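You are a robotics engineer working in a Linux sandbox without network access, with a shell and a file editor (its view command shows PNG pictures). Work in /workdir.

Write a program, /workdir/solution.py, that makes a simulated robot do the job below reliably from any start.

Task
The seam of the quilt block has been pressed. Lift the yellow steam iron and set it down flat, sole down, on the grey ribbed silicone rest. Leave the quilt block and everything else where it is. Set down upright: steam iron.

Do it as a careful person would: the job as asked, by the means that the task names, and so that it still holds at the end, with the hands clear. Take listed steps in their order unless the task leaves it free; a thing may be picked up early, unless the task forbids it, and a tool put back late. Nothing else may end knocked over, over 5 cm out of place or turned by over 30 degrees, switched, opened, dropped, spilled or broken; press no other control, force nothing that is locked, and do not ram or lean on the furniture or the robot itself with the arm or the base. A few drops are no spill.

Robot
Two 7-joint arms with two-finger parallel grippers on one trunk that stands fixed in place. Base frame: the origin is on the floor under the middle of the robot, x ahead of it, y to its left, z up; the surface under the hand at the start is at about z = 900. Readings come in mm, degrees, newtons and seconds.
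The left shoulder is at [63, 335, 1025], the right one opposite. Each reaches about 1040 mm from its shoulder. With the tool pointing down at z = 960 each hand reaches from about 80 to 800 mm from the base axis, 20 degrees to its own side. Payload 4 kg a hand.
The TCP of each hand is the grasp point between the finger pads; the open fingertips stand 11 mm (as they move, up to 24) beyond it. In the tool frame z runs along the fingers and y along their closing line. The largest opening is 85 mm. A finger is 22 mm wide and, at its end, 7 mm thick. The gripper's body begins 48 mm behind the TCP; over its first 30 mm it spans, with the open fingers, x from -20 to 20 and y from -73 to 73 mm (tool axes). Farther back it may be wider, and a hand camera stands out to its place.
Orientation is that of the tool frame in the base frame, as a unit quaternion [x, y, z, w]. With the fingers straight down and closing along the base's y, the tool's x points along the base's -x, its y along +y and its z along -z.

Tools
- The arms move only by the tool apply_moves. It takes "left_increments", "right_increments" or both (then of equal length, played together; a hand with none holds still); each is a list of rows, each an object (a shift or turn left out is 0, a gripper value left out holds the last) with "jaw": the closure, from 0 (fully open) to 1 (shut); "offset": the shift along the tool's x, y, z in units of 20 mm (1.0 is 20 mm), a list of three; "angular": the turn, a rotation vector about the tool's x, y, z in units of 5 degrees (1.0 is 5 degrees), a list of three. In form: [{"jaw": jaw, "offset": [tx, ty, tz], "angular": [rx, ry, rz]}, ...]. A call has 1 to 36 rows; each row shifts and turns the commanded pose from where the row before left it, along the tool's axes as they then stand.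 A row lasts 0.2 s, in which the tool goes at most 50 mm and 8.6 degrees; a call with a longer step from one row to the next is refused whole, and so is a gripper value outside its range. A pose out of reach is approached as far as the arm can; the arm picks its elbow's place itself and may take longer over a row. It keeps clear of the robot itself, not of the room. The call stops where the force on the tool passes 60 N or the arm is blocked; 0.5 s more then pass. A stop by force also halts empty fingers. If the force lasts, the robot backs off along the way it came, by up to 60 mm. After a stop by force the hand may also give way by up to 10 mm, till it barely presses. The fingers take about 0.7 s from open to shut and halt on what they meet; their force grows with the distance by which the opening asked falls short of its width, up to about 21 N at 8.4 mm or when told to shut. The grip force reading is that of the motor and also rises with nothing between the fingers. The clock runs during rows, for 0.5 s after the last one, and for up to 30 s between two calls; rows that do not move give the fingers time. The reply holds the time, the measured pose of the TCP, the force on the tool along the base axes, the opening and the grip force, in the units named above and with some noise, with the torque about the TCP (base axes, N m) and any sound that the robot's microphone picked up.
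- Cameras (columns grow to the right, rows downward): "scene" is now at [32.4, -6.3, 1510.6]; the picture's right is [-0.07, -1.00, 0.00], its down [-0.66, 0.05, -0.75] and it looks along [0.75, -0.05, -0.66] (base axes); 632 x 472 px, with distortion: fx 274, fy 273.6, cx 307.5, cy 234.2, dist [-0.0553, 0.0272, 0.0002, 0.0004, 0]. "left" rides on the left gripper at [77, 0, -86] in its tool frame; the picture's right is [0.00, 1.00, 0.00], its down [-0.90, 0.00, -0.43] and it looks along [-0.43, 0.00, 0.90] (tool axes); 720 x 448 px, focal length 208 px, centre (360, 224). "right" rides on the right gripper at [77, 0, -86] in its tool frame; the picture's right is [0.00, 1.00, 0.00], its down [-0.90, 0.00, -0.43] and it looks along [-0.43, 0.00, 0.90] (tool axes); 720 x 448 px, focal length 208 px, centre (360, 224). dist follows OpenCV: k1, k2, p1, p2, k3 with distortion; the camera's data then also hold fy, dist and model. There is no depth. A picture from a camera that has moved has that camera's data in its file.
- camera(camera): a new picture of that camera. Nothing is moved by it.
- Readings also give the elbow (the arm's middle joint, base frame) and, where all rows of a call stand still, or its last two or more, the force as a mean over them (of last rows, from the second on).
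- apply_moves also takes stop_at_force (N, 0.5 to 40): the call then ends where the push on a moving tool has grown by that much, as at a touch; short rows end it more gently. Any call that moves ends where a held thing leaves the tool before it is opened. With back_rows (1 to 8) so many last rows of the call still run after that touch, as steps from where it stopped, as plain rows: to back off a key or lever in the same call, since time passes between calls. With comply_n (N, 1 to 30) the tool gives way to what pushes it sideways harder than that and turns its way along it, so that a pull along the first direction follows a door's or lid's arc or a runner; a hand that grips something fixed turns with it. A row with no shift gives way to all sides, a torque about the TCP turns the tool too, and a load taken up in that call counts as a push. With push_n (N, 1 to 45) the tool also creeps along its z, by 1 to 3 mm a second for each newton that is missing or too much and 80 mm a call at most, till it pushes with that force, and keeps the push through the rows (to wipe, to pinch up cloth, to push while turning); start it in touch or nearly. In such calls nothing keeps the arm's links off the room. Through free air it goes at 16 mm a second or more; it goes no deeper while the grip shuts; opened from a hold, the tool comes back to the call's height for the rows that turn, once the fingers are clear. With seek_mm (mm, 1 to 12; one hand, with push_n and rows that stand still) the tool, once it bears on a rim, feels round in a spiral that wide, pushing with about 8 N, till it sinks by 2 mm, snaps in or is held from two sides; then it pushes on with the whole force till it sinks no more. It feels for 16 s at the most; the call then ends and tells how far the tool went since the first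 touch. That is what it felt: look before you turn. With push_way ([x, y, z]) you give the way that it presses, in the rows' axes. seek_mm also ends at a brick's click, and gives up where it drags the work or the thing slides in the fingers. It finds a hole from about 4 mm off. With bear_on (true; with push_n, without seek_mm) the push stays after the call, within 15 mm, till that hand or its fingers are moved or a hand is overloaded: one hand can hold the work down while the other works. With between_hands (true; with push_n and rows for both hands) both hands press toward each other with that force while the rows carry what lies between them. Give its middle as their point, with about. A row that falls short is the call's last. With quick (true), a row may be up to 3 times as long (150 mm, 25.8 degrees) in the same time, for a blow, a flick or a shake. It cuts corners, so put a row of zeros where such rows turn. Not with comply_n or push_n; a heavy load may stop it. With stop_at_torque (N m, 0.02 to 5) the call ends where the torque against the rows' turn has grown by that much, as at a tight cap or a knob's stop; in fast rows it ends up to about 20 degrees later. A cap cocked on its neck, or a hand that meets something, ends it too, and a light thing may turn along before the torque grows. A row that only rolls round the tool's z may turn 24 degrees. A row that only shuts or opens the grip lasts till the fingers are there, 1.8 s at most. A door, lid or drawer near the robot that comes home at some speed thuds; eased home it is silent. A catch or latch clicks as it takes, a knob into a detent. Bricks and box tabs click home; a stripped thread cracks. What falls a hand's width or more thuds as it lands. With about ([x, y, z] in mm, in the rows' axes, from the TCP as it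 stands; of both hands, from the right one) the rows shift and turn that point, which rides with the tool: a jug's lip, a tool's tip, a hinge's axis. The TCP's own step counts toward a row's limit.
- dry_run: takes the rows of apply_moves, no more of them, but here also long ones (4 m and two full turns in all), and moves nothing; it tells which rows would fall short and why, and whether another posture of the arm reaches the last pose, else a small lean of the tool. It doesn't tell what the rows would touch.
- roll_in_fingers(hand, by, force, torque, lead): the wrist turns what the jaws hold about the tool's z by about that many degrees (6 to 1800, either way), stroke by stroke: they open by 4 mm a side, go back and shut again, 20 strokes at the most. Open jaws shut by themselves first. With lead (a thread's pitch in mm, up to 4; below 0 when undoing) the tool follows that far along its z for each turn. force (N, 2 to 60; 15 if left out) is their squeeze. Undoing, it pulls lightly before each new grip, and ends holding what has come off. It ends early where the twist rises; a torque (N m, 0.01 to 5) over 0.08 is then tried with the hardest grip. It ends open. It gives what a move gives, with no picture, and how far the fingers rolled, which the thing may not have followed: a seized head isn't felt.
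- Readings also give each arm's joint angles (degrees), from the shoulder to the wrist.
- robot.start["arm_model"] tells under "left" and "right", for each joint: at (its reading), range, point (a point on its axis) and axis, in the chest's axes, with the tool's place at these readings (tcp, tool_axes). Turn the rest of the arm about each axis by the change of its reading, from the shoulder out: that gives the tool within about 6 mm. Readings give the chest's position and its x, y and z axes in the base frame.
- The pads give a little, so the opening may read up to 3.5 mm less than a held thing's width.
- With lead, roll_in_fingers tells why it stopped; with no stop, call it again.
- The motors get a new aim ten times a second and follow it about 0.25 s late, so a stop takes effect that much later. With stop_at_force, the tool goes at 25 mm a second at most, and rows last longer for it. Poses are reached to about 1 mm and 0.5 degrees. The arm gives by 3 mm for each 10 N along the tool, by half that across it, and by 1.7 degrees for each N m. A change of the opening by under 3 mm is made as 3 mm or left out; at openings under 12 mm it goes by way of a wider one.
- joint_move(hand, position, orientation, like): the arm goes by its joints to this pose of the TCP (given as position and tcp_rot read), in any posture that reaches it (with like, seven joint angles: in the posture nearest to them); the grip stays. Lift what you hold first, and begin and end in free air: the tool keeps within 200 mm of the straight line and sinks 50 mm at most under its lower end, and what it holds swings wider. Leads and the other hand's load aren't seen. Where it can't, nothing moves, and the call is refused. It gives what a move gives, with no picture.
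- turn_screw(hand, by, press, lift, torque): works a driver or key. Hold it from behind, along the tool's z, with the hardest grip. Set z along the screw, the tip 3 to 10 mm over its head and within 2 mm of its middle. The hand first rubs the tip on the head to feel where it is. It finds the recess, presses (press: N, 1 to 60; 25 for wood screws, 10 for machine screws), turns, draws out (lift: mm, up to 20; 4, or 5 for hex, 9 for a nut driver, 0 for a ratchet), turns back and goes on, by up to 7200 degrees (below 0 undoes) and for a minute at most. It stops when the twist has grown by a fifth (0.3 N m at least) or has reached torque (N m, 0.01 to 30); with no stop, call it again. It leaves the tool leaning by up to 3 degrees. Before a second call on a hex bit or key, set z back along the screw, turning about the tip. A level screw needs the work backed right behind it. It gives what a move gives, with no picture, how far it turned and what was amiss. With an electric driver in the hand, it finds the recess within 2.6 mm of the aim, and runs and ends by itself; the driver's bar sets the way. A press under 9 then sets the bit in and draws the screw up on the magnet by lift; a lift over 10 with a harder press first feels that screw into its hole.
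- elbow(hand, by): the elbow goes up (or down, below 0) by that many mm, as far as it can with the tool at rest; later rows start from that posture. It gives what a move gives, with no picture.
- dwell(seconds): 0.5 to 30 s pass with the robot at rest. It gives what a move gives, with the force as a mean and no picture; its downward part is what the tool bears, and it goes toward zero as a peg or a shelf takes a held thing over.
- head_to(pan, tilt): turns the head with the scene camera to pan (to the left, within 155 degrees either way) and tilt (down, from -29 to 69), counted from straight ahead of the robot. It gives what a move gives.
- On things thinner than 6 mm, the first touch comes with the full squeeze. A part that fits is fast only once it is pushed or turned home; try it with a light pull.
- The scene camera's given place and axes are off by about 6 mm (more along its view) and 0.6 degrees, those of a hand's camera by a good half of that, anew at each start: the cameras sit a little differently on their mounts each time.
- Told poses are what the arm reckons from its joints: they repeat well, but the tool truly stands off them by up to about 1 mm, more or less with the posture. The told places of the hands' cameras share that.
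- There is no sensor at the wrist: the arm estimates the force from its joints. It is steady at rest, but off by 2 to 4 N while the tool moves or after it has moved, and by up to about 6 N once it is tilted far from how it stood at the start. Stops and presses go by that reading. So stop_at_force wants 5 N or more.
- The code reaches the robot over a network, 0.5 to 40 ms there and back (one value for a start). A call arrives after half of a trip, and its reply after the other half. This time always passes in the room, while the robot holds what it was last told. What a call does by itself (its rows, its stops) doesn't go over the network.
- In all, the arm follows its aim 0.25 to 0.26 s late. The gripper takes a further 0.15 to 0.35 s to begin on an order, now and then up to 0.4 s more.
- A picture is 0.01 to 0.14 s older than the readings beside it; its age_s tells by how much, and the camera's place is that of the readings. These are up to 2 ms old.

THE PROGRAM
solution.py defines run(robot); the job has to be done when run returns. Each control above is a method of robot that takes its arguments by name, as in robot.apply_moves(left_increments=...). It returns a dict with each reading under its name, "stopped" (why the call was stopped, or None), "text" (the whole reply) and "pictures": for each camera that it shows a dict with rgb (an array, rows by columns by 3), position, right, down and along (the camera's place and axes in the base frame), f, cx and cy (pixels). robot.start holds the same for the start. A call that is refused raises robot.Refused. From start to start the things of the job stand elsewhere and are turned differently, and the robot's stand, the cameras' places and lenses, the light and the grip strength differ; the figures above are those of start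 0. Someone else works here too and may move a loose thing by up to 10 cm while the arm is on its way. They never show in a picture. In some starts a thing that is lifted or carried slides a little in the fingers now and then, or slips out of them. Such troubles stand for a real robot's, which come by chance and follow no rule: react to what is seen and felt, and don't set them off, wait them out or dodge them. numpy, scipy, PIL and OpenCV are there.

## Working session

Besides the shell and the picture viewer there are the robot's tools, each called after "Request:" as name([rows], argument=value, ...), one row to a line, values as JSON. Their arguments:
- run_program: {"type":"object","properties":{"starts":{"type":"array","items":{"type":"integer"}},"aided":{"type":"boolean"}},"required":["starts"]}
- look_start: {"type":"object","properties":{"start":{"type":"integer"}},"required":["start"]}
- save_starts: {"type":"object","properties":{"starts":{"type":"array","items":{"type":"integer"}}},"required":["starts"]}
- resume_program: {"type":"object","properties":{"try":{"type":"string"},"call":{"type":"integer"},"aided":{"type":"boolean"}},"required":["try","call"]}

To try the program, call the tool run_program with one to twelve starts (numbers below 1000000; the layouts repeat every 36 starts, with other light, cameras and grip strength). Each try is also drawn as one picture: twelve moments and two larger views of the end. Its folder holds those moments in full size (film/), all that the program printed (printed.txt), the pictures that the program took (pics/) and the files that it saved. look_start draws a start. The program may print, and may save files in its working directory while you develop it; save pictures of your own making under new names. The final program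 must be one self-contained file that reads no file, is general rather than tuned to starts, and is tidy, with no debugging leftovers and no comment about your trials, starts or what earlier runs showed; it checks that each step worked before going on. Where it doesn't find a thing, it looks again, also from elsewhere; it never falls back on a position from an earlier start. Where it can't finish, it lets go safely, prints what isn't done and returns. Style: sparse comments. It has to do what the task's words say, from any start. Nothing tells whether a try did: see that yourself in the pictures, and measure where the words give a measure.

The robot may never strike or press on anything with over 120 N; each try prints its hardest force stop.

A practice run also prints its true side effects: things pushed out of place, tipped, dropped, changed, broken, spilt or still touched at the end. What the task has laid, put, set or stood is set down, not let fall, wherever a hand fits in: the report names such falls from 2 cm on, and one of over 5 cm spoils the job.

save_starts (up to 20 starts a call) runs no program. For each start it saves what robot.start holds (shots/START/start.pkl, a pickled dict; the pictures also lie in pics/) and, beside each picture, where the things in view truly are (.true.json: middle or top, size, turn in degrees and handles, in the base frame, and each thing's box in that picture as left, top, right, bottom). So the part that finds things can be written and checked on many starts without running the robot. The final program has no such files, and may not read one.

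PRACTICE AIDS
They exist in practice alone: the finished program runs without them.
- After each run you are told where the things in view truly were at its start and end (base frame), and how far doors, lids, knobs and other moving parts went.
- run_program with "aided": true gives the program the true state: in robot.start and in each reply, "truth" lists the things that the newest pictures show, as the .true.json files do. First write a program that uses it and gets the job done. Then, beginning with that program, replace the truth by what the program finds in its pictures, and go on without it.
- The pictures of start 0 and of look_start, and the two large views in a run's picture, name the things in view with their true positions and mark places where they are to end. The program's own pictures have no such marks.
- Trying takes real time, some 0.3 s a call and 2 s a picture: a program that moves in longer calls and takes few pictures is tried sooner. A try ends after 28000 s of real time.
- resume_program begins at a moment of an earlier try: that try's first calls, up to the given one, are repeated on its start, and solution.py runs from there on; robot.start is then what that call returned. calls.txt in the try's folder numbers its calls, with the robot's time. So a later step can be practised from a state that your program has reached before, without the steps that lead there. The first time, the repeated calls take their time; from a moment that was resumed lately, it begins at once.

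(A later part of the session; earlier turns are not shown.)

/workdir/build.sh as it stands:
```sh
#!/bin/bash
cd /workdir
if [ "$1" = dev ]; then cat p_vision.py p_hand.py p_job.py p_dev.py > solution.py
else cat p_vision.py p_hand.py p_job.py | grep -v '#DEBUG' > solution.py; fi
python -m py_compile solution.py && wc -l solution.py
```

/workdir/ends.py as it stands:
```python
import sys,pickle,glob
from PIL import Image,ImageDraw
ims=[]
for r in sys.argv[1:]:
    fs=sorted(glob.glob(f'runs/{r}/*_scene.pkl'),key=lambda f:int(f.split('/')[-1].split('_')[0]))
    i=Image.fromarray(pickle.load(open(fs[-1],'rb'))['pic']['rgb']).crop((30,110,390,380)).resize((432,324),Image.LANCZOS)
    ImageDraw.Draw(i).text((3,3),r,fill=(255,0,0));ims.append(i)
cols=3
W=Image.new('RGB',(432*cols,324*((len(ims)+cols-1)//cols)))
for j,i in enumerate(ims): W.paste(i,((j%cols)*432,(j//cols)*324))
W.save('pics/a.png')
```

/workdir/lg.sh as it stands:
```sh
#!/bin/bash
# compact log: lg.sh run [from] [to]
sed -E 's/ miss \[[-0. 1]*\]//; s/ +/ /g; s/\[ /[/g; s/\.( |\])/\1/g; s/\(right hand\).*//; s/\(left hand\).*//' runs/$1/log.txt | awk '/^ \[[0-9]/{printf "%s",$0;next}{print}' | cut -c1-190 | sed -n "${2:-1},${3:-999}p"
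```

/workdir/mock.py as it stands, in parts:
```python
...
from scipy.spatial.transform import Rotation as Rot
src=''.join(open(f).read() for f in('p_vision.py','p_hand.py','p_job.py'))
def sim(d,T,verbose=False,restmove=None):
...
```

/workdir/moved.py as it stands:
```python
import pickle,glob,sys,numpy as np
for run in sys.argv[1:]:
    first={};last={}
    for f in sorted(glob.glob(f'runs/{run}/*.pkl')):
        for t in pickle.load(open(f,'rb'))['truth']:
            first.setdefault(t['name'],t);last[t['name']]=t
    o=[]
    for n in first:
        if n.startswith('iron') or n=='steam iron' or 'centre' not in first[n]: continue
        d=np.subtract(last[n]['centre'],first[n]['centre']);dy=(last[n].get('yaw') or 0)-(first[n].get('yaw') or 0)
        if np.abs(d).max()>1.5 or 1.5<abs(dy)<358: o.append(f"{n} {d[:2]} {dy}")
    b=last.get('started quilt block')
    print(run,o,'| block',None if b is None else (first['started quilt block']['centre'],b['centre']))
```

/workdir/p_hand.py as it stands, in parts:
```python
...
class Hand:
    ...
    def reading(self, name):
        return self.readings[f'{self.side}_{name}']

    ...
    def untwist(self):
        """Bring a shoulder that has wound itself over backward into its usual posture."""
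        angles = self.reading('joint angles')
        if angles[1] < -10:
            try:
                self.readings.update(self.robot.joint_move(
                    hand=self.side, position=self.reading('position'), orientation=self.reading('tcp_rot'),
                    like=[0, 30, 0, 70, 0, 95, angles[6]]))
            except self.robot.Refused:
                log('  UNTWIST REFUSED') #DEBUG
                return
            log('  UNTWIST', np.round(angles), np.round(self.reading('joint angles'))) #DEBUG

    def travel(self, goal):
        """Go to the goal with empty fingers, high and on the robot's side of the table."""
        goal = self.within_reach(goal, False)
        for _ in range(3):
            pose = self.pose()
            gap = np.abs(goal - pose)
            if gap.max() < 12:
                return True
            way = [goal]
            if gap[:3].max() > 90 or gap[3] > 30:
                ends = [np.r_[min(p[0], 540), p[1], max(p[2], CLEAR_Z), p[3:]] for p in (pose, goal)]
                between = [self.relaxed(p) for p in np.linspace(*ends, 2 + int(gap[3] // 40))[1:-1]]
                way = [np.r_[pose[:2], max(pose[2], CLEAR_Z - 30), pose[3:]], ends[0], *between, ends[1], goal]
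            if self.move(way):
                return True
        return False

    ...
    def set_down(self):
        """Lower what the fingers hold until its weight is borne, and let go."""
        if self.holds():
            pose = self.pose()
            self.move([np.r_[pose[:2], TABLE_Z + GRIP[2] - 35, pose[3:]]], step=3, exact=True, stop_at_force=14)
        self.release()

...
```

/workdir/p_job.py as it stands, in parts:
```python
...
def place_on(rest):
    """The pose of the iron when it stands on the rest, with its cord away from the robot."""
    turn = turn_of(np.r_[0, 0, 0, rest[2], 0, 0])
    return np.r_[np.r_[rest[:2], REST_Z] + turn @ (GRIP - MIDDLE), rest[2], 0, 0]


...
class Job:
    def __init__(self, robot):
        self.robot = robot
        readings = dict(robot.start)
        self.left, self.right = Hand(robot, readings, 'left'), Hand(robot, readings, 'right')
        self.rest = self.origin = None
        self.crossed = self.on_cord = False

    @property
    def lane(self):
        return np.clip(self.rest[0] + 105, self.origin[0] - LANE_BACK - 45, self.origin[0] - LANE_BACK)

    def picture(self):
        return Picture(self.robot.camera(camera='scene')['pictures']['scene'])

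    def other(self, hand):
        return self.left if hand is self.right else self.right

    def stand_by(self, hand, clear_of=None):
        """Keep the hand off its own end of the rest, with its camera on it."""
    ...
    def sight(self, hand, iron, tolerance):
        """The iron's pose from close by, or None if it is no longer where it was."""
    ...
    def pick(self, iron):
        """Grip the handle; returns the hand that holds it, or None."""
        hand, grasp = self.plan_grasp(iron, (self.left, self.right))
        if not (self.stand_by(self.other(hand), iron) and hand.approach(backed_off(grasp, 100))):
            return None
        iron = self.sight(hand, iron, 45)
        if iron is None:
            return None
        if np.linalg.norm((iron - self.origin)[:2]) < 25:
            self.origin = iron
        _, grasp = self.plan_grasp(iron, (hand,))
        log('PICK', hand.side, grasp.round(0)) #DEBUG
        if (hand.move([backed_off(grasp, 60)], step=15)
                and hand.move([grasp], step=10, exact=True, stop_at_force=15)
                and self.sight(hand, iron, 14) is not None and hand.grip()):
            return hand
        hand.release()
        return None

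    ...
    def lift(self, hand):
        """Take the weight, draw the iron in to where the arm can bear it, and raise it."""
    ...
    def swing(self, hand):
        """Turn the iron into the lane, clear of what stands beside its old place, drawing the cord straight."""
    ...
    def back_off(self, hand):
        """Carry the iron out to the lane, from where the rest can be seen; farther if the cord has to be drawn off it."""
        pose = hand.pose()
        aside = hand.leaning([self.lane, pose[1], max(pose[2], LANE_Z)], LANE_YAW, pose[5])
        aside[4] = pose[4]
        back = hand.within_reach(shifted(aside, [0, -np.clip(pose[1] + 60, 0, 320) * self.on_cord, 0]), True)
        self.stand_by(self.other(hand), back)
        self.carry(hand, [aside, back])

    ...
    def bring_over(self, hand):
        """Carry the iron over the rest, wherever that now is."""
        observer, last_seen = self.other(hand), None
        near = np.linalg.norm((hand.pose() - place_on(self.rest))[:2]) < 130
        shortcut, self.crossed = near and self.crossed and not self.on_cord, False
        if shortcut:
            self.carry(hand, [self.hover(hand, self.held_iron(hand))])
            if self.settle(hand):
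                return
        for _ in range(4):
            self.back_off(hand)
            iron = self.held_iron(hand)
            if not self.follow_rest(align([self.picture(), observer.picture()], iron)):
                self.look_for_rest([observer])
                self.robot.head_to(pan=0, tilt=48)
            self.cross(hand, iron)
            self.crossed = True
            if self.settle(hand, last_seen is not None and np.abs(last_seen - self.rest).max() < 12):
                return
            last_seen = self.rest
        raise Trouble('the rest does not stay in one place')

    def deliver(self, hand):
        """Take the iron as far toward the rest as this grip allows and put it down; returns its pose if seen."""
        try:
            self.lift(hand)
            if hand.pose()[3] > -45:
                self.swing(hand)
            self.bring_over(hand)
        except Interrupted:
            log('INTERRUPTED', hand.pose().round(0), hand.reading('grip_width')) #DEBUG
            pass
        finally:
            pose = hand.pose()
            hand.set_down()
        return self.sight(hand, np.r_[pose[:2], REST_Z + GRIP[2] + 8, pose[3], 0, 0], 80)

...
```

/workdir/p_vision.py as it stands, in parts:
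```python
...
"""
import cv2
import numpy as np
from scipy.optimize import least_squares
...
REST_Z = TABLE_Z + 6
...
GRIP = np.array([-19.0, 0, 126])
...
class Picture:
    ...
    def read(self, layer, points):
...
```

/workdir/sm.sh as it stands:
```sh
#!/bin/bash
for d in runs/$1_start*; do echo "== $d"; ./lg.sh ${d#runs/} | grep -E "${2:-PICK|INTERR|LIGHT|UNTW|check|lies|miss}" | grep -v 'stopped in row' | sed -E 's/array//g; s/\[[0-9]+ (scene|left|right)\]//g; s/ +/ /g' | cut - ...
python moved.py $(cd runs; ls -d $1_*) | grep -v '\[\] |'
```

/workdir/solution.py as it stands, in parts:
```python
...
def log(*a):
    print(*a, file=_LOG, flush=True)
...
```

View /workdir/pics/a.png

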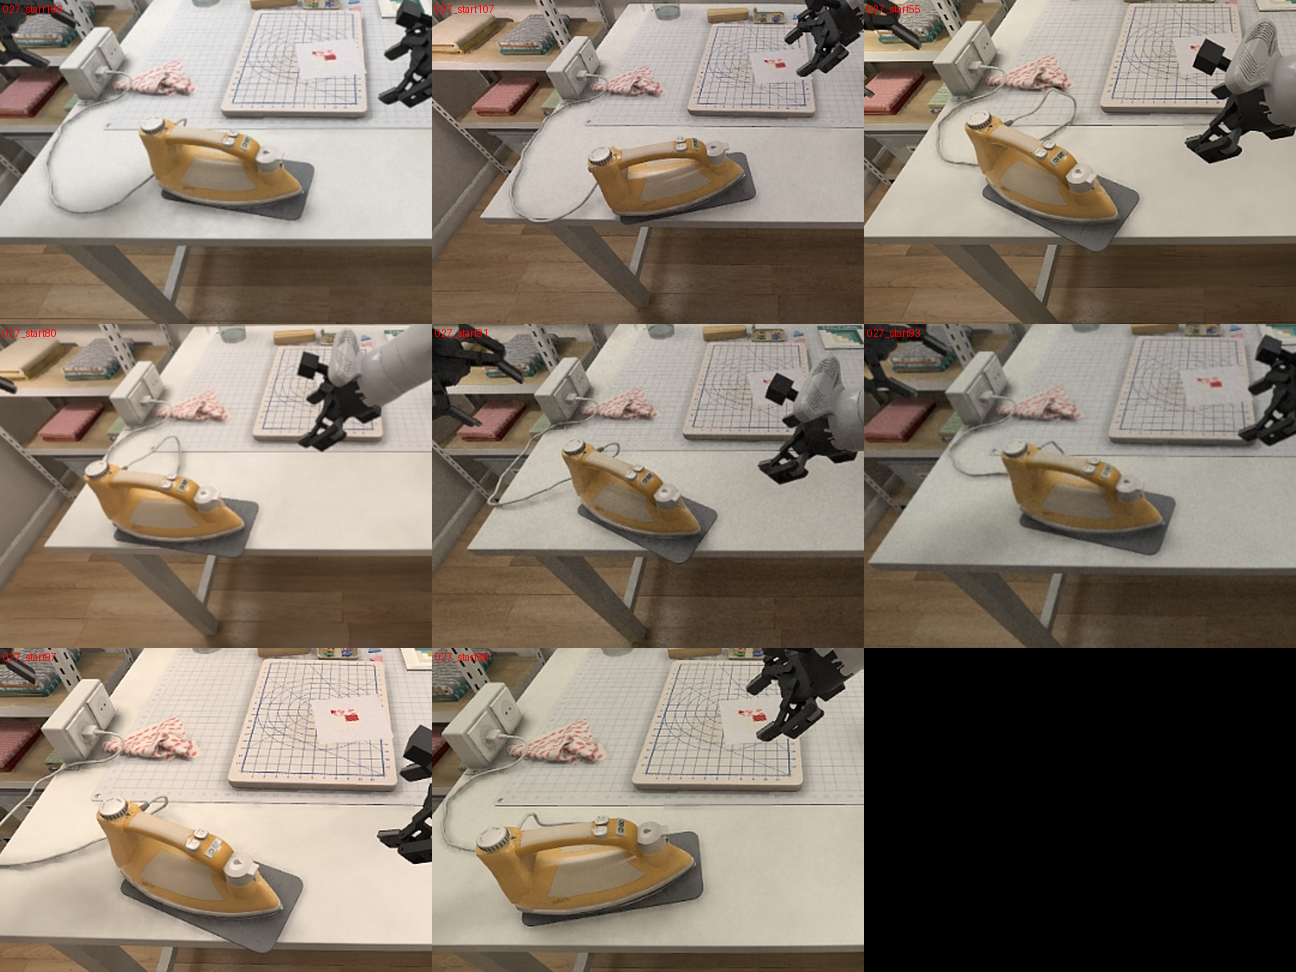

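```bash
cd /workdir; cp p_job.py p_job_v5.py; cat > p_fault.py <<'E'


_F = set()
def _once(k):
    new = k not in _F; _F.add(k); return new
_pick, _lfr, _cross, _isp = Job.pick, Job.look_for_rest, Job.cross, Job.is_placed
def pick(self, iron):
    if _once('iron'): iron = iron + [-50, 60, 0, 20, 0, 0]; log('FAULT iron')
    return _pick(self, iron)
def lfr(self, hands):
    _lfr(self, hands)
    if _once('rest'): self.rest = self.rest + [30, -85, 20]; log('FAULT rest')
def cross(self, hand, iron):
    if _once('cross'): self.rest = self.rest + [25, -70, 15]; log('FAULT cross')
    _cross(self, hand, iron)
def isp(self, iron):
    r = _isp(self, iron)
    if r and _once('cord'): self.on_cord = True; log('FAULT cord'); return False
    return r
Job.pick, Job.look_for_rest, Job.cross, Job.is_placed = pick, lfr, cross, isp
E
./build.sh dev; cat p_fault.py >> solution.py
```

```text
869 solution.py
```

Request:
run_program(starts=[116,77,85,75], aided=true)

```text
start 116: the program ran to its end; ended at 215 s after 162 calls; force stops 0; side effects: none; picture: runs/028_start116/film.png
truly, at the start (base frame, mm): steam iron middle [891.0, -90.0, 997.0], turned 52.0 degrees; silicone iron rest middle [418.0, 327.0, 903.0], turned 172.0 degrees; glue stick cap middle [690.0, -740.0, 982.0], turned -90.0 degrees; iron cord middle [669.0, 215.0, 921.0]; glue stick middle [690.0, -740.0, 942.0], turned -90.0 degrees; seam roller middle [723.0, -671.0, 914.0], turned 2.0 degrees; seam allowance ruler middle [723.0, -595.0, 904.0], turned -4.0 degrees; dark leafy fabric strip middle [734.0, -507.0, 905.0], its own corners [[668.0, -471.0, 904.0], [666.0, -507.0, 903.0], [800.0, -539.0, 903.0], [802.0, -502.0, 905.0]], 100% lying open; dark striped fabric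 strip middle [733.0, -501.0, 903.0], its own corners [[666.0, -468.0, 903.0], [665.0, -504.0, 903.0], [800.0, -532.0, 904.0], [801.0, -495.0, 904.0]], 100% lying open; plain fabric strip middle [736.0, -425.0, 905.0], its own corners [[678.0, -401.0, 907.0], [682.0, -436.0, 903.0], [794.0, -448.0, 903.0], [790.0, -411.0, 904.0]], 100% lying open; seam roller wheel middle [785.0, -669.0, 917.0], turned to 5.5 degrees (shut 0.0, open 360.0); pale flowered fabric strip middle [735.0, -421.0, 904.0], its own corners [[677.0, -394.0, 904.0], [681.0, -431.0, 903.0], [792.0, -446.0, 903.0], [789.0, -408.0, 903.0]], 100% lying open; pale dotted fabric strip middle [733.0, -417.0, 903.0], its own corners [[679.0, -383.0, 903.0], [678.0, -420.0, 903.0], [787.0, -449.0, 903.0], [788.0, -411.0, 903.0]], 100% lying open; thread tension dial middle [857.0, -496.0, 1140.0], turned to -0.0 degrees (shut -90.0, open 90.0); presser foot lever middle [874.0, -549.0, 1097.0], turned to 49.4 degrees (shut 0.0, open 50.0); spare bobbin middle [678.0, -887.0, 912.0], turned -90.0 degrees
truly, at the end (base frame, mm): steam iron middle [420.0, 337.0, 977.0], turned -98.0 degrees; silicone iron rest middle [418.0, 327.0, 903.0], turned 172.0 degrees; iron heat dial middle [437.0, 459.0, 1053.0], turned to 0.0 degrees (shut 0.0, open 210.0); iron filler lid middle [407.0, 246.0, 1012.0], turned to -0.0 degrees (shut 0.0, open 88.0); iron spray button middle [406.0, 311.0, 1042.0], slid to -0.0 (shut 0.0, open 4.0); iron steam button middle [427.0, 308.0, 1042.0], slid to -0.0 (shut 0.0, open 4.0); iron cord middle [629.0, 390.0, 921.0]
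truly, parts that move: seam roller wheel turns from 0 (shut) to 360 (open) degrees: 5.5 at the start, 5.5 to 5.5 on the way, 5.5 at the end; thread tension dial turns from -90 (shut) to 90 (open) degrees: -0 at the start, -0 to -0 on the way, -0 at the end; presser foot lever turns from 0 (shut) to 50 (open) degrees: 49.4 at the start, 49.4 to 49.4 on the way, 49.4 at the end; iron heat dial turns from 0 (shut) to 210 (open) degrees: 0 at the start, 0 to 0 on the way, 0 at the end; iron steam button slides from 0 (shut) to 4 (open) mm: -0 at the start, -0 to -0 on the way, -0 at the end; iron spray button slides from 0 (shut) to 4 (open) mm: -0 at the start, -0 to -0 on the way, -0 at the end; iron filler lid turns from 0 (shut) to 88 (open) degrees: -0 at the start, -0 to -0 on the way, -0 at the end; bobbin cover slides from 0 (shut) to 45 (open) mm: 0 at the start, 0 to 0 on the way, 0 at the end
The iron stands flat on its rest.

start 77: the program ran to its end; ended at 161 s after 116 calls; force stops 0; side effects: none; picture: runs/028_start77/film.png
truly, at the start (base frame, mm): steam iron middle [841.0, -140.0, 997.0], turned 52.0 degrees; silicone iron rest middle [388.0, -177.0, 903.0], turned 1.0 degrees; iron cord middle [619.0, 165.0, 921.0]; iron heat dial middle [764.0, -237.0, 1073.0], turned to 0.0 degrees (shut 0.0, open 210.0); iron steam button middle [850.0, -112.0, 1063.0], slid to -0.0 (shut 0.0, open 4.0); iron spray button middle [866.0, -125.0, 1063.0], slid to -0.0 (shut 0.0, open 4.0)
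truly, at the end (base frame, mm): steam iron middle [388.0, -165.0, 977.0], turned -89.0 degrees; silicone iron rest middle [388.0, -177.0, 903.0], turned 1.0 degrees; iron filler lid middle [390.0, -256.0, 1012.0], turned to -0.0 degrees (shut 0.0, open 88.0); iron steam button middle [400.0, -192.0, 1042.0], slid to -0.0 (shut 0.0, open 4.0); iron spray button middle [379.0, -192.0, 1042.0], slid to -0.0 (shut 0.0, open 4.0); pale dotted fabric strip middle [683.0, -467.0, 903.0], its own corners [[630.0, -433.0, 903.0], [628.0, -470.0, 903.0], [737.0, -498.0, 903.0], [738.0, -461.0, 903.0]], 100% lying open; plain fabric strip middle [686.0, -475.0, 905.0], its own corners [[628.0, -451.0, 907.0], [632.0, -486.0, 903.0], [744.0, -498.0, 903.0], [740.0, -461.0, 904.0]], 100% lying open; pale flowered fabric strip middle [685.0, -471.0, 904.0], its own corners [[628.0, -444.0, 904.0], [631.0, -481.0, 903.0], [742.0, -495.0, 903.0], [739.0, -458.0, 903.0]], 100% lying open; dotted fabric strip middle [686.0, -390.0, 906.0], its own corners [[637.0, -366.0, 906.0], [643.0, -402.0, 903.0], [735.0, -413.0, 904.0], [729.0, -376.0, 903.0]], 100% lying open; flowered fabric strip middle [685.0, -387.0, 904.0], its own corners [[639.0, -357.0, 904.0], [640.0, -394.0, 904.0], [730.0, -415.0, 903.0], [729.0, -378.0, 903.0]], 100% lying open; checked fabric strip middle [683.0, -382.0, 903.0], its own corners [[638.0, -351.0, 903.0], [638.0, -389.0, 903.0], [729.0, -410.0, 903.0], [728.0, -373.0, 903.0]], 100% lying open; dark striped fabric strip middle [683.0, -551.0, 903.0], its own corners [[616.0, -517.0, 903.0], [615.0, -554.0, 903.0], [750.0, -582.0, 904.0], [751.0, -545.0, 904.0]], 100% lying open; dark leafy fabric strip middle [684.0, -556.0, 905.0], its own corners [[618.0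, -521.0, 904.0], [616.0, -557.0, 903.0], [750.0, -588.0, 903.0], [752.0, -552.0, 905.0]], 100% lying open; thread tension dial middle [808.0, -546.0, 1140.0], turned to -0.0 degrees (shut -90.0, open 90.0); iron heat dial middle [386.0, -41.0, 1053.0], turned to 0.0 degrees (shut 0.0, open 210.0); seam allowance ruler middle [673.0, -645.0, 904.0], turned -4.0 degrees
truly, parts that move: iron heat dial turns from 0 (shut) to 210 (open) degrees: 0 at the start, 0 to 0 on the way, 0 at the end; iron steam button slides from 0 (shut) to 4 (open) mm: -0 at the start, -0 to -0 on the way, -0 at the end; iron spray button slides from 0 (shut) to 4 (open) mm: -0 at the start, -0 to -0 on the way, -0 at the end; thread tension dial turns from -90 (shut) to 90 (open) degrees: -0 at the start, -0 to -0 on the way, -0 at the end; presser foot lever turns from 0 (shut) to 50 (open) degrees: 49.4 at the start, 49.4 to 49.4 on the way, 49.4 at the end; needle bar slides from 0 (shut) to 24 (open) mm: 0.1 at the start, 0.1 to 0.1 on the way, 0.1 at the end; iron filler lid turns from 0 (shut) to 88 (open) degrees: -0 at the start, -0 to -0 on the way, -0 at the end; bobbin cover slides from 0 (shut) to 45 (open) mm: 0 at the start, 0 to 0 on the way, 0 at the end
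The iron stands flat on its rest.

start 85: the program ran to its end; ended at 207 s after 145 calls; force stops 0; side effects: none; picture: runs/028_start85/film.png
truly, at the start (base frame, mm): steam iron middle [841.0, -90.0, 997.0], turned 52.0 degrees; silicone iron rest middle [410.0, 214.0, 903.0], turned -161.0 degrees; iron heat dial middle [764.0, -187.0, 1073.0], turned to 0.0 degrees (shut 0.0, open 210.0); checked fabric strip middle [683.0, -332.0, 903.0], its own corners [[638.0, -301.0, 903.0], [638.0, -339.0, 903.0], [729.0, -360.0, 903.0], [728.0, -323.0, 903.0]], 100% lying open; flowered fabric strip middle [684.0, -337.0, 904.0], its own corners [[639.0, -307.0, 904.0], [640.0, -344.0, 904.0], [730.0, -365.0, 903.0], [729.0, -328.0, 903.0]], 100% lying open; dotted fabric strip middle [686.0, -340.0, 906.0], its own corners [[637.0, -317.0, 906.0], [642.0, -352.0, 903.0], [735.0, -363.0, 904.0], [729.0, -326.0, 903.0]], 100% lying open; iron cord middle [619.0, 215.0, 921.0]; pale dotted fabric strip middle [683.0, -417.0, 903.0], its own corners [[629.0, -383.0, 903.0], [628.0, -420.0, 903.0], [737.0, -449.0, 903.0], [738.0, -411.0, 903.0]], 100% lying open; pale flowered fabric strip middle [685.0, -421.0, 904.0], its own corners [[627.0, -394.0, 904.0], [631.0, -431.0, 903.0], [742.0, -446.0, 903.0], [739.0, -408.0, 903.0]], 100% lying open; plain fabric strip middle [686.0, -425.0, 905.0], its own corners [[628.0, -401.0, 907.0], [632.0, -436.0, 903.0], [744.0, -448.0, 903.0], [740.0, -411.0, 904.0]], 100% lying open; iron steam button middle [850.0, -62.0, 1063.0], slid to -0.0 (shut 0.0, open 4.0)
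truly, at the end (base frame, mm): steam iron middle [407.0, 223.0, 977.0], turned -71.0 degrees; silicone iron rest middle [410.0, 214.0, 903.0], turned -161.0 degrees; iron filler lid middle [437.0, 137.0, 1012.0], turned to -0.0 degrees (shut 0.0, open 88.0); iron steam button middle [426.0, 201.0, 1042.0], slid to -0.0 (shut 0.0, open 4.0); iron spray button middle [406.0, 194.0, 1042.0], slid to -0.0 (shut 0.0, open 4.0); sewn centre patches middle [833.0, -31.0, 926.0], its own corners [[799.0, -5.0, 926.0], [810.0, -68.0, 926.0], [867.0, -58.0, 926.0], [857.0, 5.0, 926.0]], 100% lying open; iron heat dial middle [367.0, 340.0, 1053.0], turned to 0.0 degrees (shut 0.0, open 210.0); started quilt block middle [852.0, -41.0, 926.0], its own corners [[750.0, 32.0, 926.0], [779.0, -143.0, 926.0], [954.0, -114.0, 930.0], [925.0, 61.0, 926.0]], 100% lying open; sewn leaf patch middle [876.0, -25.0, 926.0], its own corners [[858.0, 5.0, 926.0], [868.0, -58.0, 926.0], [894.0, -54.0, 926.0], [883.0, 9.0, 926.0]], 100% lying open; pressing board middle [884.0, 40.0, 914.0], turned -91.0 degrees; checked fabric strip middle [683.0, -332.0, 903.0], its own corners [[638.0, -301.0, 903.0], [638.0, -339.0, 903.0], [729.0, -360.0, 903.0], [728.0, -323.0, 903.0]], 100% lying open; flowered fabric strip middle [684.0, -337.0, 904.0], its own corners [[639.0, -307.0, 904.0], [640.0, -344.0, 904.0], [730.0, -365.0, 903.0], [729.0, -328.0, 903.0]], 100% lying open; dotted fabric strip middle [686.0, -340.0, 906.0], its own corners [[637.0, -317.0, 906.0], [642.0, -352.0, 903.0], [735.0, -363.0, 904.0], [729.0, -326.0, 903.0]], 100% lying open; iron cord middle [541.0, 426.0, 925.0]
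truly, parts that move: iron heat dial turns from 0 (shut) to 210 (open) degrees: 0 at the start, 0 to 0 on the way, 0 at the end; iron steam button slides from 0 (shut) to 4 (open) mm: -0 at the start, -0 to -0 on the way, -0 at the end; thread tension dial turns from -90 (shut) to 90 (open) degrees: -0 at the start, -0 to -0 on the way, -0 at the end; presser foot lever turns from 0 (shut) to 50 (open) degrees: 49.4 at the start, 49.4 to 49.4 on the way, 49.4 at the end; iron spray button slides from 0 (shut) to 4 (open) mm: -0 at the start, -0 to -0 on the way, -0 at the end; iron filler lid turns from 0 (shut) to 88 (open) degrees: -0 at the start, -0 to -0 on the way, -0 at the end; bobbin cover slides from 0 (shut) to 45 (open) mm: 0 at the start, 0 to 0 on the way, 0 at the end; needle bar slides from 0 (shut) to 24 (open) mm: 0.1 at the start, 0.1 to 0.1 on the way, 0.1 at the end
The iron stands flat on its rest.

start 75: the program ran to its end; ended at 161 s after 121 calls; force stops 0; side effects: none; picture: runs/028_start75/film.png
truly, at the start (base frame, mm): steam iron middle [841.0, -90.0, 997.0], turned 52.0 degrees; silicone iron rest middle [420.0, 32.0, 903.0], turned 165.0 degrees; iron cord middle [619.0, 215.0, 921.0]; iron heat dial middle [764.0, -187.0, 1073.0], turned to 0.0 degrees (shut 0.0, open 210.0); checked fabric strip middle [683.0, -332.0, 903.0], its own corners [[638.0, -301.0, 903.0], [638.0, -339.0, 903.0], [729.0, -360.0, 903.0], [728.0, -323.0, 903.0]], 100% lying open; flowered fabric strip middle [684.0, -337.0, 904.0], its own corners [[639.0, -307.0, 904.0], [640.0, -344.0, 904.0], [730.0, -365.0, 903.0], [729.0, -328.0, 903.0]], 100% lying open; dotted fabric strip middle [686.0, -340.0, 906.0], its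 own corners [[637.0, -317.0, 906.0], [642.0, -352.0, 903.0], [735.0, -363.0, 904.0], [729.0, -326.0, 903.0]], 100% lying open; pale dotted fabric strip middle [683.0, -417.0, 903.0], its own corners [[629.0, -383.0, 903.0], [628.0, -420.0, 903.0], [737.0, -449.0, 903.0], [738.0, -411.0, 903.0]], 100% lying open; pale flowered fabric strip middle [685.0, -421.0, 904.0], its own corners [[627.0, -394.0, 904.0], [631.0, -431.0, 903.0], [742.0, -446.0, 903.0], [739.0, -408.0, 903.0]], 100% lying open; plain fabric strip middle [686.0, -425.0, 905.0], its own corners [[628.0, -401.0, 907.0], [632.0, -436.0, 903.0], [744.0, -448.0, 903.0], [740.0, -411.0, 904.0]], 100% lying open
truly, at the end (base frame, mm): steam iron middle [422.0, 43.0, 977.0], turned -104.0 degrees; silicone iron rest middle [420.0, 32.0, 903.0], turned 166.0 degrees; iron filler lid middle [400.0, -46.0, 1012.0], turned to -0.0 degrees (shut 0.0, open 88.0); iron steam button middle [426.0, 14.0, 1042.0], slid to -0.0 (shut 0.0, open 4.0); iron spray button middle [406.0, 19.0, 1042.0], slid to -0.0 (shut 0.0, open 4.0); iron heat dial middle [453.0, 163.0, 1053.0], turned to 0.0 degrees (shut 0.0, open 210.0); iron cord middle [540.0, 411.0, 918.0]; checked fabric strip middle [683.0, -332.0, 903.0], its own corners [[638.0, -301.0, 903.0], [638.0, -339.0, 903.0], [729.0, -360.0, 903.0], [728.0, -323.0, 903.0]], 100% lying open; flowered fabric strip middle [684.0, -337.0, 904.0], its own corners [[639.0, -307.0, 904.0], [640.0, -344.0, 904.0], [730.0, -365.0, 903.0], [729.0, -328.0, 903.0]], 100% lying open; dotted fabric strip middle [686.0, -340.0, 906.0], its own corners [[637.0, -317.0, 906.0], [642.0, -352.0, 903.0], [735.0, -363.0, 904.0], [729.0, -326.0, 903.0]], 100% lying open; leaf print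 cotton middle [766.0, 419.0, 912.0], its own corners [[711.0, 376.0, 903.0], [737.0, 305.0, 905.0], [881.0, 403.0, 908.0], [768.0, 563.0, 900.0]], 52% lying open; iron plug middle [750.0, 558.0, 955.0], turned 0.0 degrees; pale dotted fabric strip middle [683.0, -417.0, 903.0], its own corners [[629.0, -383.0, 903.0], [628.0, -420.0, 903.0], [737.0, -449.0, 903.0], [738.0, -411.0, 903.0]], 100% lying open; pale flowered fabric strip middle [685.0, -421.0, 904.0], its own corners [[627.0, -394.0, 904.0], [631.0, -431.0, 903.0], [742.0, -446.0, 903.0], [739.0, -408.0, 903.0]], 100% lying open; plain fabric strip middle [686.0, -425.0, 905.0], its own corners [[628.0, -401.0, 907.0], [632.0, -436.0, 903.0], [744.0, -448.0, 903.0], [740.0, -411.0, 904.0]], 100% lying open; dark striped fabric strip middle [683.0, -501.0, 903.0], its own corners [[616.0, -468.0, 903.0], [615.0, -504.0, 903.0], [750.0, -532.0, 904.0], [751.0, -495.0, 904.0]], 100% lying open
truly, parts that move: iron heat dial turns from 0 (shut) to 210 (open) degrees: 0 at the start, 0 to 0 on the way, 0 at the end; thread tension dial turns from -90 (shut) to 90 (open) degrees: -0 at the start, -0 to -0 on the way, -0 at the end; presser foot lever turns from 0 (shut) to 50 (open) degrees: 49.4 at the start, 49.4 to 49.4 on the way, 49.4 at the end; iron steam button slides from 0 (shut) to 4 (open) mm: -0 at the start, -0 to -0 on the way, -0 at the end; iron filler lid turns from 0 (shut) to 88 (open) degrees: -0 at the start, -0 to -0 on the way, -0 at the end; bobbin cover slides from 0 (shut) to 45 (open) mm: 0 at the start, 0 to 0 on the way, 0 at the end; iron spray button slides from 0 (shut) to 4 (open) mm: -0 at the start, -0 to -0 on the way, -0 at the end; presser foot slides from 0 (shut) to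 9 (open) mm: 8.9 at the start, 8.9 to 8.9 on the way, 8.9 at the end
The iron stands flat on its rest.
```

```bash
cd /workdir; ./sm.sh 028 'FAULT|PICK|INTERR|LIGHT|UNTW|check|lies|miss|found|  rest| rest \[| rest None'; python ends.py $(cd runs; ls -d 028_*)
```

```text
== runs/028_start116
found rest [421 318 -98] resterr [3.1 -9 0.3]
FAULT rest
 found iron [895 -106 1046 53 0 1] ironerr [8.8 -12.4 -6.4 0.7 0.4 0.9] tilt 0
FAULT iron
 found iron [902 -108 1041 53 1 -1] ironerr [11.2 -19.7 -11 1.1 0.6 -0.7] tilt 0
PICK right [880 -105 1047 52 29 24]
 rest [416 331 -98] resterr [-2.4 3.6 0.1]
FAULT cross
 lies 26 9 resterr [22.6 -66.4 15.1]
 rest [419 329 -98] resterr [1.4 1.9 0.1]
 lies 4 1 resterr [1.4 1.9 0.1]
PICK left [409 268 1029 -98 1 1]
 lies 3 3 resterr [1.4 1.9 0.1]
 found iron [436 358 1022 -98 0 0] ironerr [-1.1 12.3 -10.4 -0.1 0.3 0.1] tilt 0
 rest [422 326 -98] resterr [3.5 -1.2 -0.1]
check -2.5 1.7 [-0.3 -0.2 0.3]
FAULT cord
PICK left [424 361 1027 -98 -11 -1]
 rest [418 326 -98] resterr [0.3 -0.6 0.2]
 lies 1 1 resterr [0.3 -0.6 0.2]
 found iron [434 355 1022 -98 0 -0] ironerr [-0.7 11.2 -9.5 0.1 0.4 -0.1] tilt 0
 rest [422 326 -98] resterr [3.8 -0.9 -0.1]
check 1.2 0.4 [0 -0.2 0.2]
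== runs/028_start75
found rest [420 27 -105] resterr [-0.3 -5 0.4]
FAULT rest
 found iron [836 -111 1052 52 0 0] ironerr [-0.6 -9.6 0.2 -0.1 0.1 0.2] tilt 0
FAULT iron
 found iron [838 -112 1051 52 0 0] ironerr [-0 -10.7 -0.6 0 0.1 0.2] tilt 0
PICK right [828 -105 1047 51 29 10]
 rest [418 37 -104] resterr [-2.3 4.8 -0.4]
FAULT cross
 lies 4 3 resterr [22.7 -65.2 14.6]
 rest [420 33 -105] resterr [0 1 -0.6]
 lies 3 2 resterr [0 1 -0.6]
 found iron [432 60 1029 -104 0 0] ironerr [0.3 5 -3.5 -0.3 0.5 0.2] tilt 0
 rest [421 30 -105] resterr [1.1 -2 -0.7]
check -2.5 0.9 [0.6 0.5 0.6]
FAULT cord
PICK left [428 62 1027 -104 18 0]
 rest [420 32 -105] resterr [-0 0.4 -0.8]
 lies 2 1 resterr [-0 0.4 -0.8]
 found iron [432 59 1029 -105 1 0] ironerr [0.9 5.4 -3.2 -0.5 0.6 0.2] tilt 0
 rest [421 30 -105] resterr [0.9 -2.3 -0.7]
check -1.9 0.4 [0.4 0.6 0.6]
== runs/028_start77
found rest [380 -174 -88] resterr [-7.8 2.6 0.6]
FAULT rest
 found iron [828 -152 1050 53 0 0] ironerr [1.5 3.3 -1.5 0.8 0.4 0.4] tilt 0
FAULT iron
 found iron [828 -152 1051 53 0 0] ironerr [1.5 3.4 -1.5 0.7 0.4 0.3] tilt 0
PICK right [830 -154 1044 52 30 5]
 rest [383 -174 -88] resterr [-4.5 3.2 0.7]
FAULT cross
 lies 8 22 resterr [20.5 -66.8 15.7]
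 rest [386 -175 -88] resterr [-1.9 1.6 0.6]
 lies 1 0 resterr [-1.9 1.6 0.6]
 found iron [378 -143 1033 -89 -1 -1] ironerr [-0.7 -7.4 0.7 0.4 -0.6 -0.5] tilt 0
 rest [386 -172 -88] resterr [-2.4 4.9 0.5]
check 0.5 -0.7 [0.1 -0.2 1.2]
FAULT cord
PICK right [386 -144 1025 -89 -22 1]
 rest [389 -175 -88] resterr [1.3 2.4 0.7]
 lies 1 3 resterr [1.3 2.4 0.7]
 found iron [382 -145 1032 -88 -0 -0] ironerr [-1.2 -5.9 -0.3 0.6 -0.5 -0.5] tilt 0
 rest [386 -173 -88] resterr [-1.9 4 0.5]
check 1.7 1.8 [0.2 -0.1 0.9]
== runs/028_start85
found rest [405 207 -71] resterr [-4.6 -7.4 -0.2]
FAULT rest
 found iron [830 -112 1046 52 0 0] ironerr [-5.4 -5.1 -6.4 -0.1 0.4 0.2] tilt 0
FAULT iron
 found iron [836 -115 1041 52 1 -1] ironerr [-3.7 -11.7 -10.8 0.2 0.6 -1.4] tilt 0
PICK right [830 -103 1048 52 29 12]
 rest [408 217 -71] resterr [-2.3 3 -0 ]
FAULT cross
 lies 8 1 resterr [22.7 -67 15 ]
 rest [409 217 -71] resterr [-0.6 2.8 0.2]
 lies 4 2 resterr [-0.6 2.8 0.2]
 found iron [400 229 1029 -71 0 0] ironerr [3.4 -1.5 -3.1 -0.8 0 0.3] tilt 0
 rest [410 214 -71] resterr [0 -0.5 -0.1]
check 9.3 -2.2 [0.7 0.2 0.6]
FAULT cord
PICK left [401 233 1028 -70 25 1]
 rest [410 213 -71] resterr [0.1 -0.8 -0.1]
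 lies 2 0 resterr [0.1 -0.8 -0.1]
 found iron [402 238 1027 -71 -0 1] ironerr [3.1 0.2 -4.8 -0.2 -0 0.7] tilt 0
 rest [410 214 -71] resterr [0.4 -0.1 -0.1]
check 2.0 0.8 [0.3 0.2 0.7]
028_start116 ['leaf print cotton [23. 14.] 0'] | block ([902.0, -41.0, 926.0], [902.0, -41.0, 926.0])
```

View /workdir/pics/a.png

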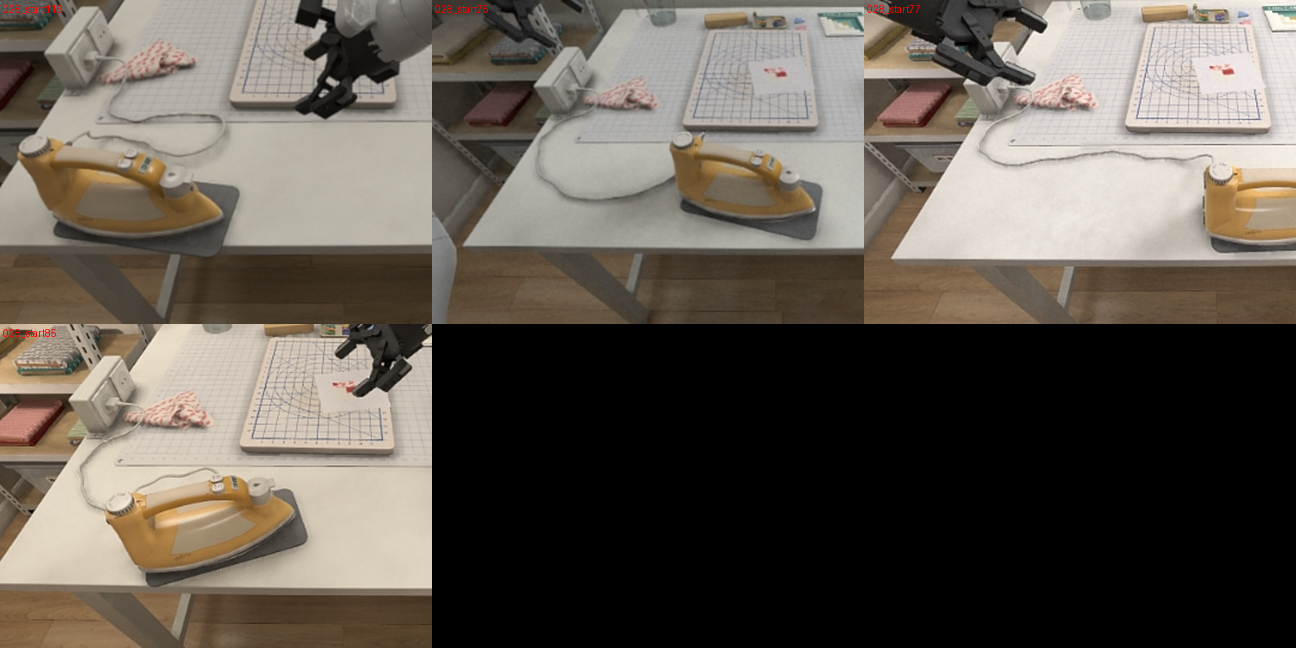

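```bash
cd /workdir; python - <<'E'
s=open('p_job.py').read()
s=s.replace("if np.linalg.norm((iron - self.origin)[:2]) < 25:","if np.linalg.norm((iron - self.origin)[:2]) < 40:")
old=s[s.index("        try:\n            self.lift(hand)"):s.index("        return self.sight(hand, np.r_[pose[:2], REST_Z + GRIP[2] + 8")]
new='''        try:
            with suppress(Interrupted):
                self.lift(hand)
                if hand.pose()[3] > -45:
                    self.swing(hand)
                self.bring_over(hand)
                log('DELIVERED') #DEBUG
        finally:
            pose = hand.pose()
            log('SET', pose.round(0), hand.reading('grip_width')) #DEBUG
            hand.set_down()
'''
s=s.replace(old,new)
s=s.replace('''    @property
    def lane(self):
        return''','''    @property
    def lane(self):
        """The lane's x: just beyond the rest, and clear of the board that the iron stood on."""
        return''')
s=s.replace("""        near = np.linalg.norm((hand.pose() - place_on(self.rest))[:2]) < 130
        shortcut, self.crossed""","""        near = np.linalg.norm((hand.pose() - place_on(self.rest))[:2]) < 130
        # A small correction skips the lane, but not twice running.
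        shortcut, self.crossed""")
s=s.replace('''"""Carry the iron out to the lane, from where the rest can be seen; farther if the cord has to be drawn off it."""''','''"""Carry the iron out to the lane to uncover the rest; farther if the cord has to be drawn off it."""''')
open('p_job.py','w').write(s)
s=open('p_hand.py').read()
old=s[s.index("            try:\n                self.readings.update(self.robot.joint_move("):s.index("    def travel(self, goal):")]
new='''            with suppress(self.robot.Refused):
                self.readings.update(self.robot.joint_move(
                    hand=self.side, position=self.reading('position'), orientation=self.reading('tcp_rot'),
                    like=[0, 30, 0, 70, 0, 95, angles[6]]))
            log('  UNTWIST', np.round(angles), np.round(self.reading('joint angles'))) #DEBUG

'''
s=s.replace(old,new)
open('p_hand.py','w').write(s)
s=open('p_vision.py').read()
s=s.replace('"""\nimport cv2','"""\nfrom contextlib import suppress\n\nimport cv2')
open('p_vision.py','w').write(s)
E
timeout 500 python mock.py 2>&1 | grep -v 'OK$' | cut -c1-160
./build.sh; grep -nE 'log\(|log_move|DEBUG|truth|open\(|pickle|err\(' solution.py; awk 'length>120{print FILENAME": "FNR": "length}' solution.py; python -m pyflakes solution.py 2>&1 | head; python - <<'E'
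import re,ast
s=open('/workdir/solution.py').read();t=ast.parse(s)
names=set()
for n in ast.walk(t):
    if isinstance(n,(ast.FunctionDef,ast.ClassDef)):names.add(n.name)
    if isinstance(n,ast.Name) and isinstance(n.ctx,ast.Store):names.add(n.id)
print([n for n in names if len(re.findall(r'\b'+n+r'\b',s))<2])
E
grep -n '^ *#' solution.py
```

```text
812 solution.py
python3.13: No module named pyflakes
['run']
17:# The iron in its own axes (to the nose, to the left, up from the sole).
21:# Left halves of its convex parts, each with how yellow it looks.
46:# The outline of an open finger pad as the hand's camera sees it (tool axes).
272:        # Each camera may see the table a little shifted, along and across its sight, and scaled.
306:        # A long side shows no edge where it is hidden or lies over the table's rim.
490:# The iron travels along a lane just in front of the pressing board, and crosses to the rest from there.
491:# Its cord then trails behind the rest instead of curling under the sole.
655:        # The scene camera tells the angles best, the hand's camera the place.
722:            # The iron tips along with the hand until its weight overcomes the pads' friction.
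757:        # A small correction skips the lane, but not twice running.
```

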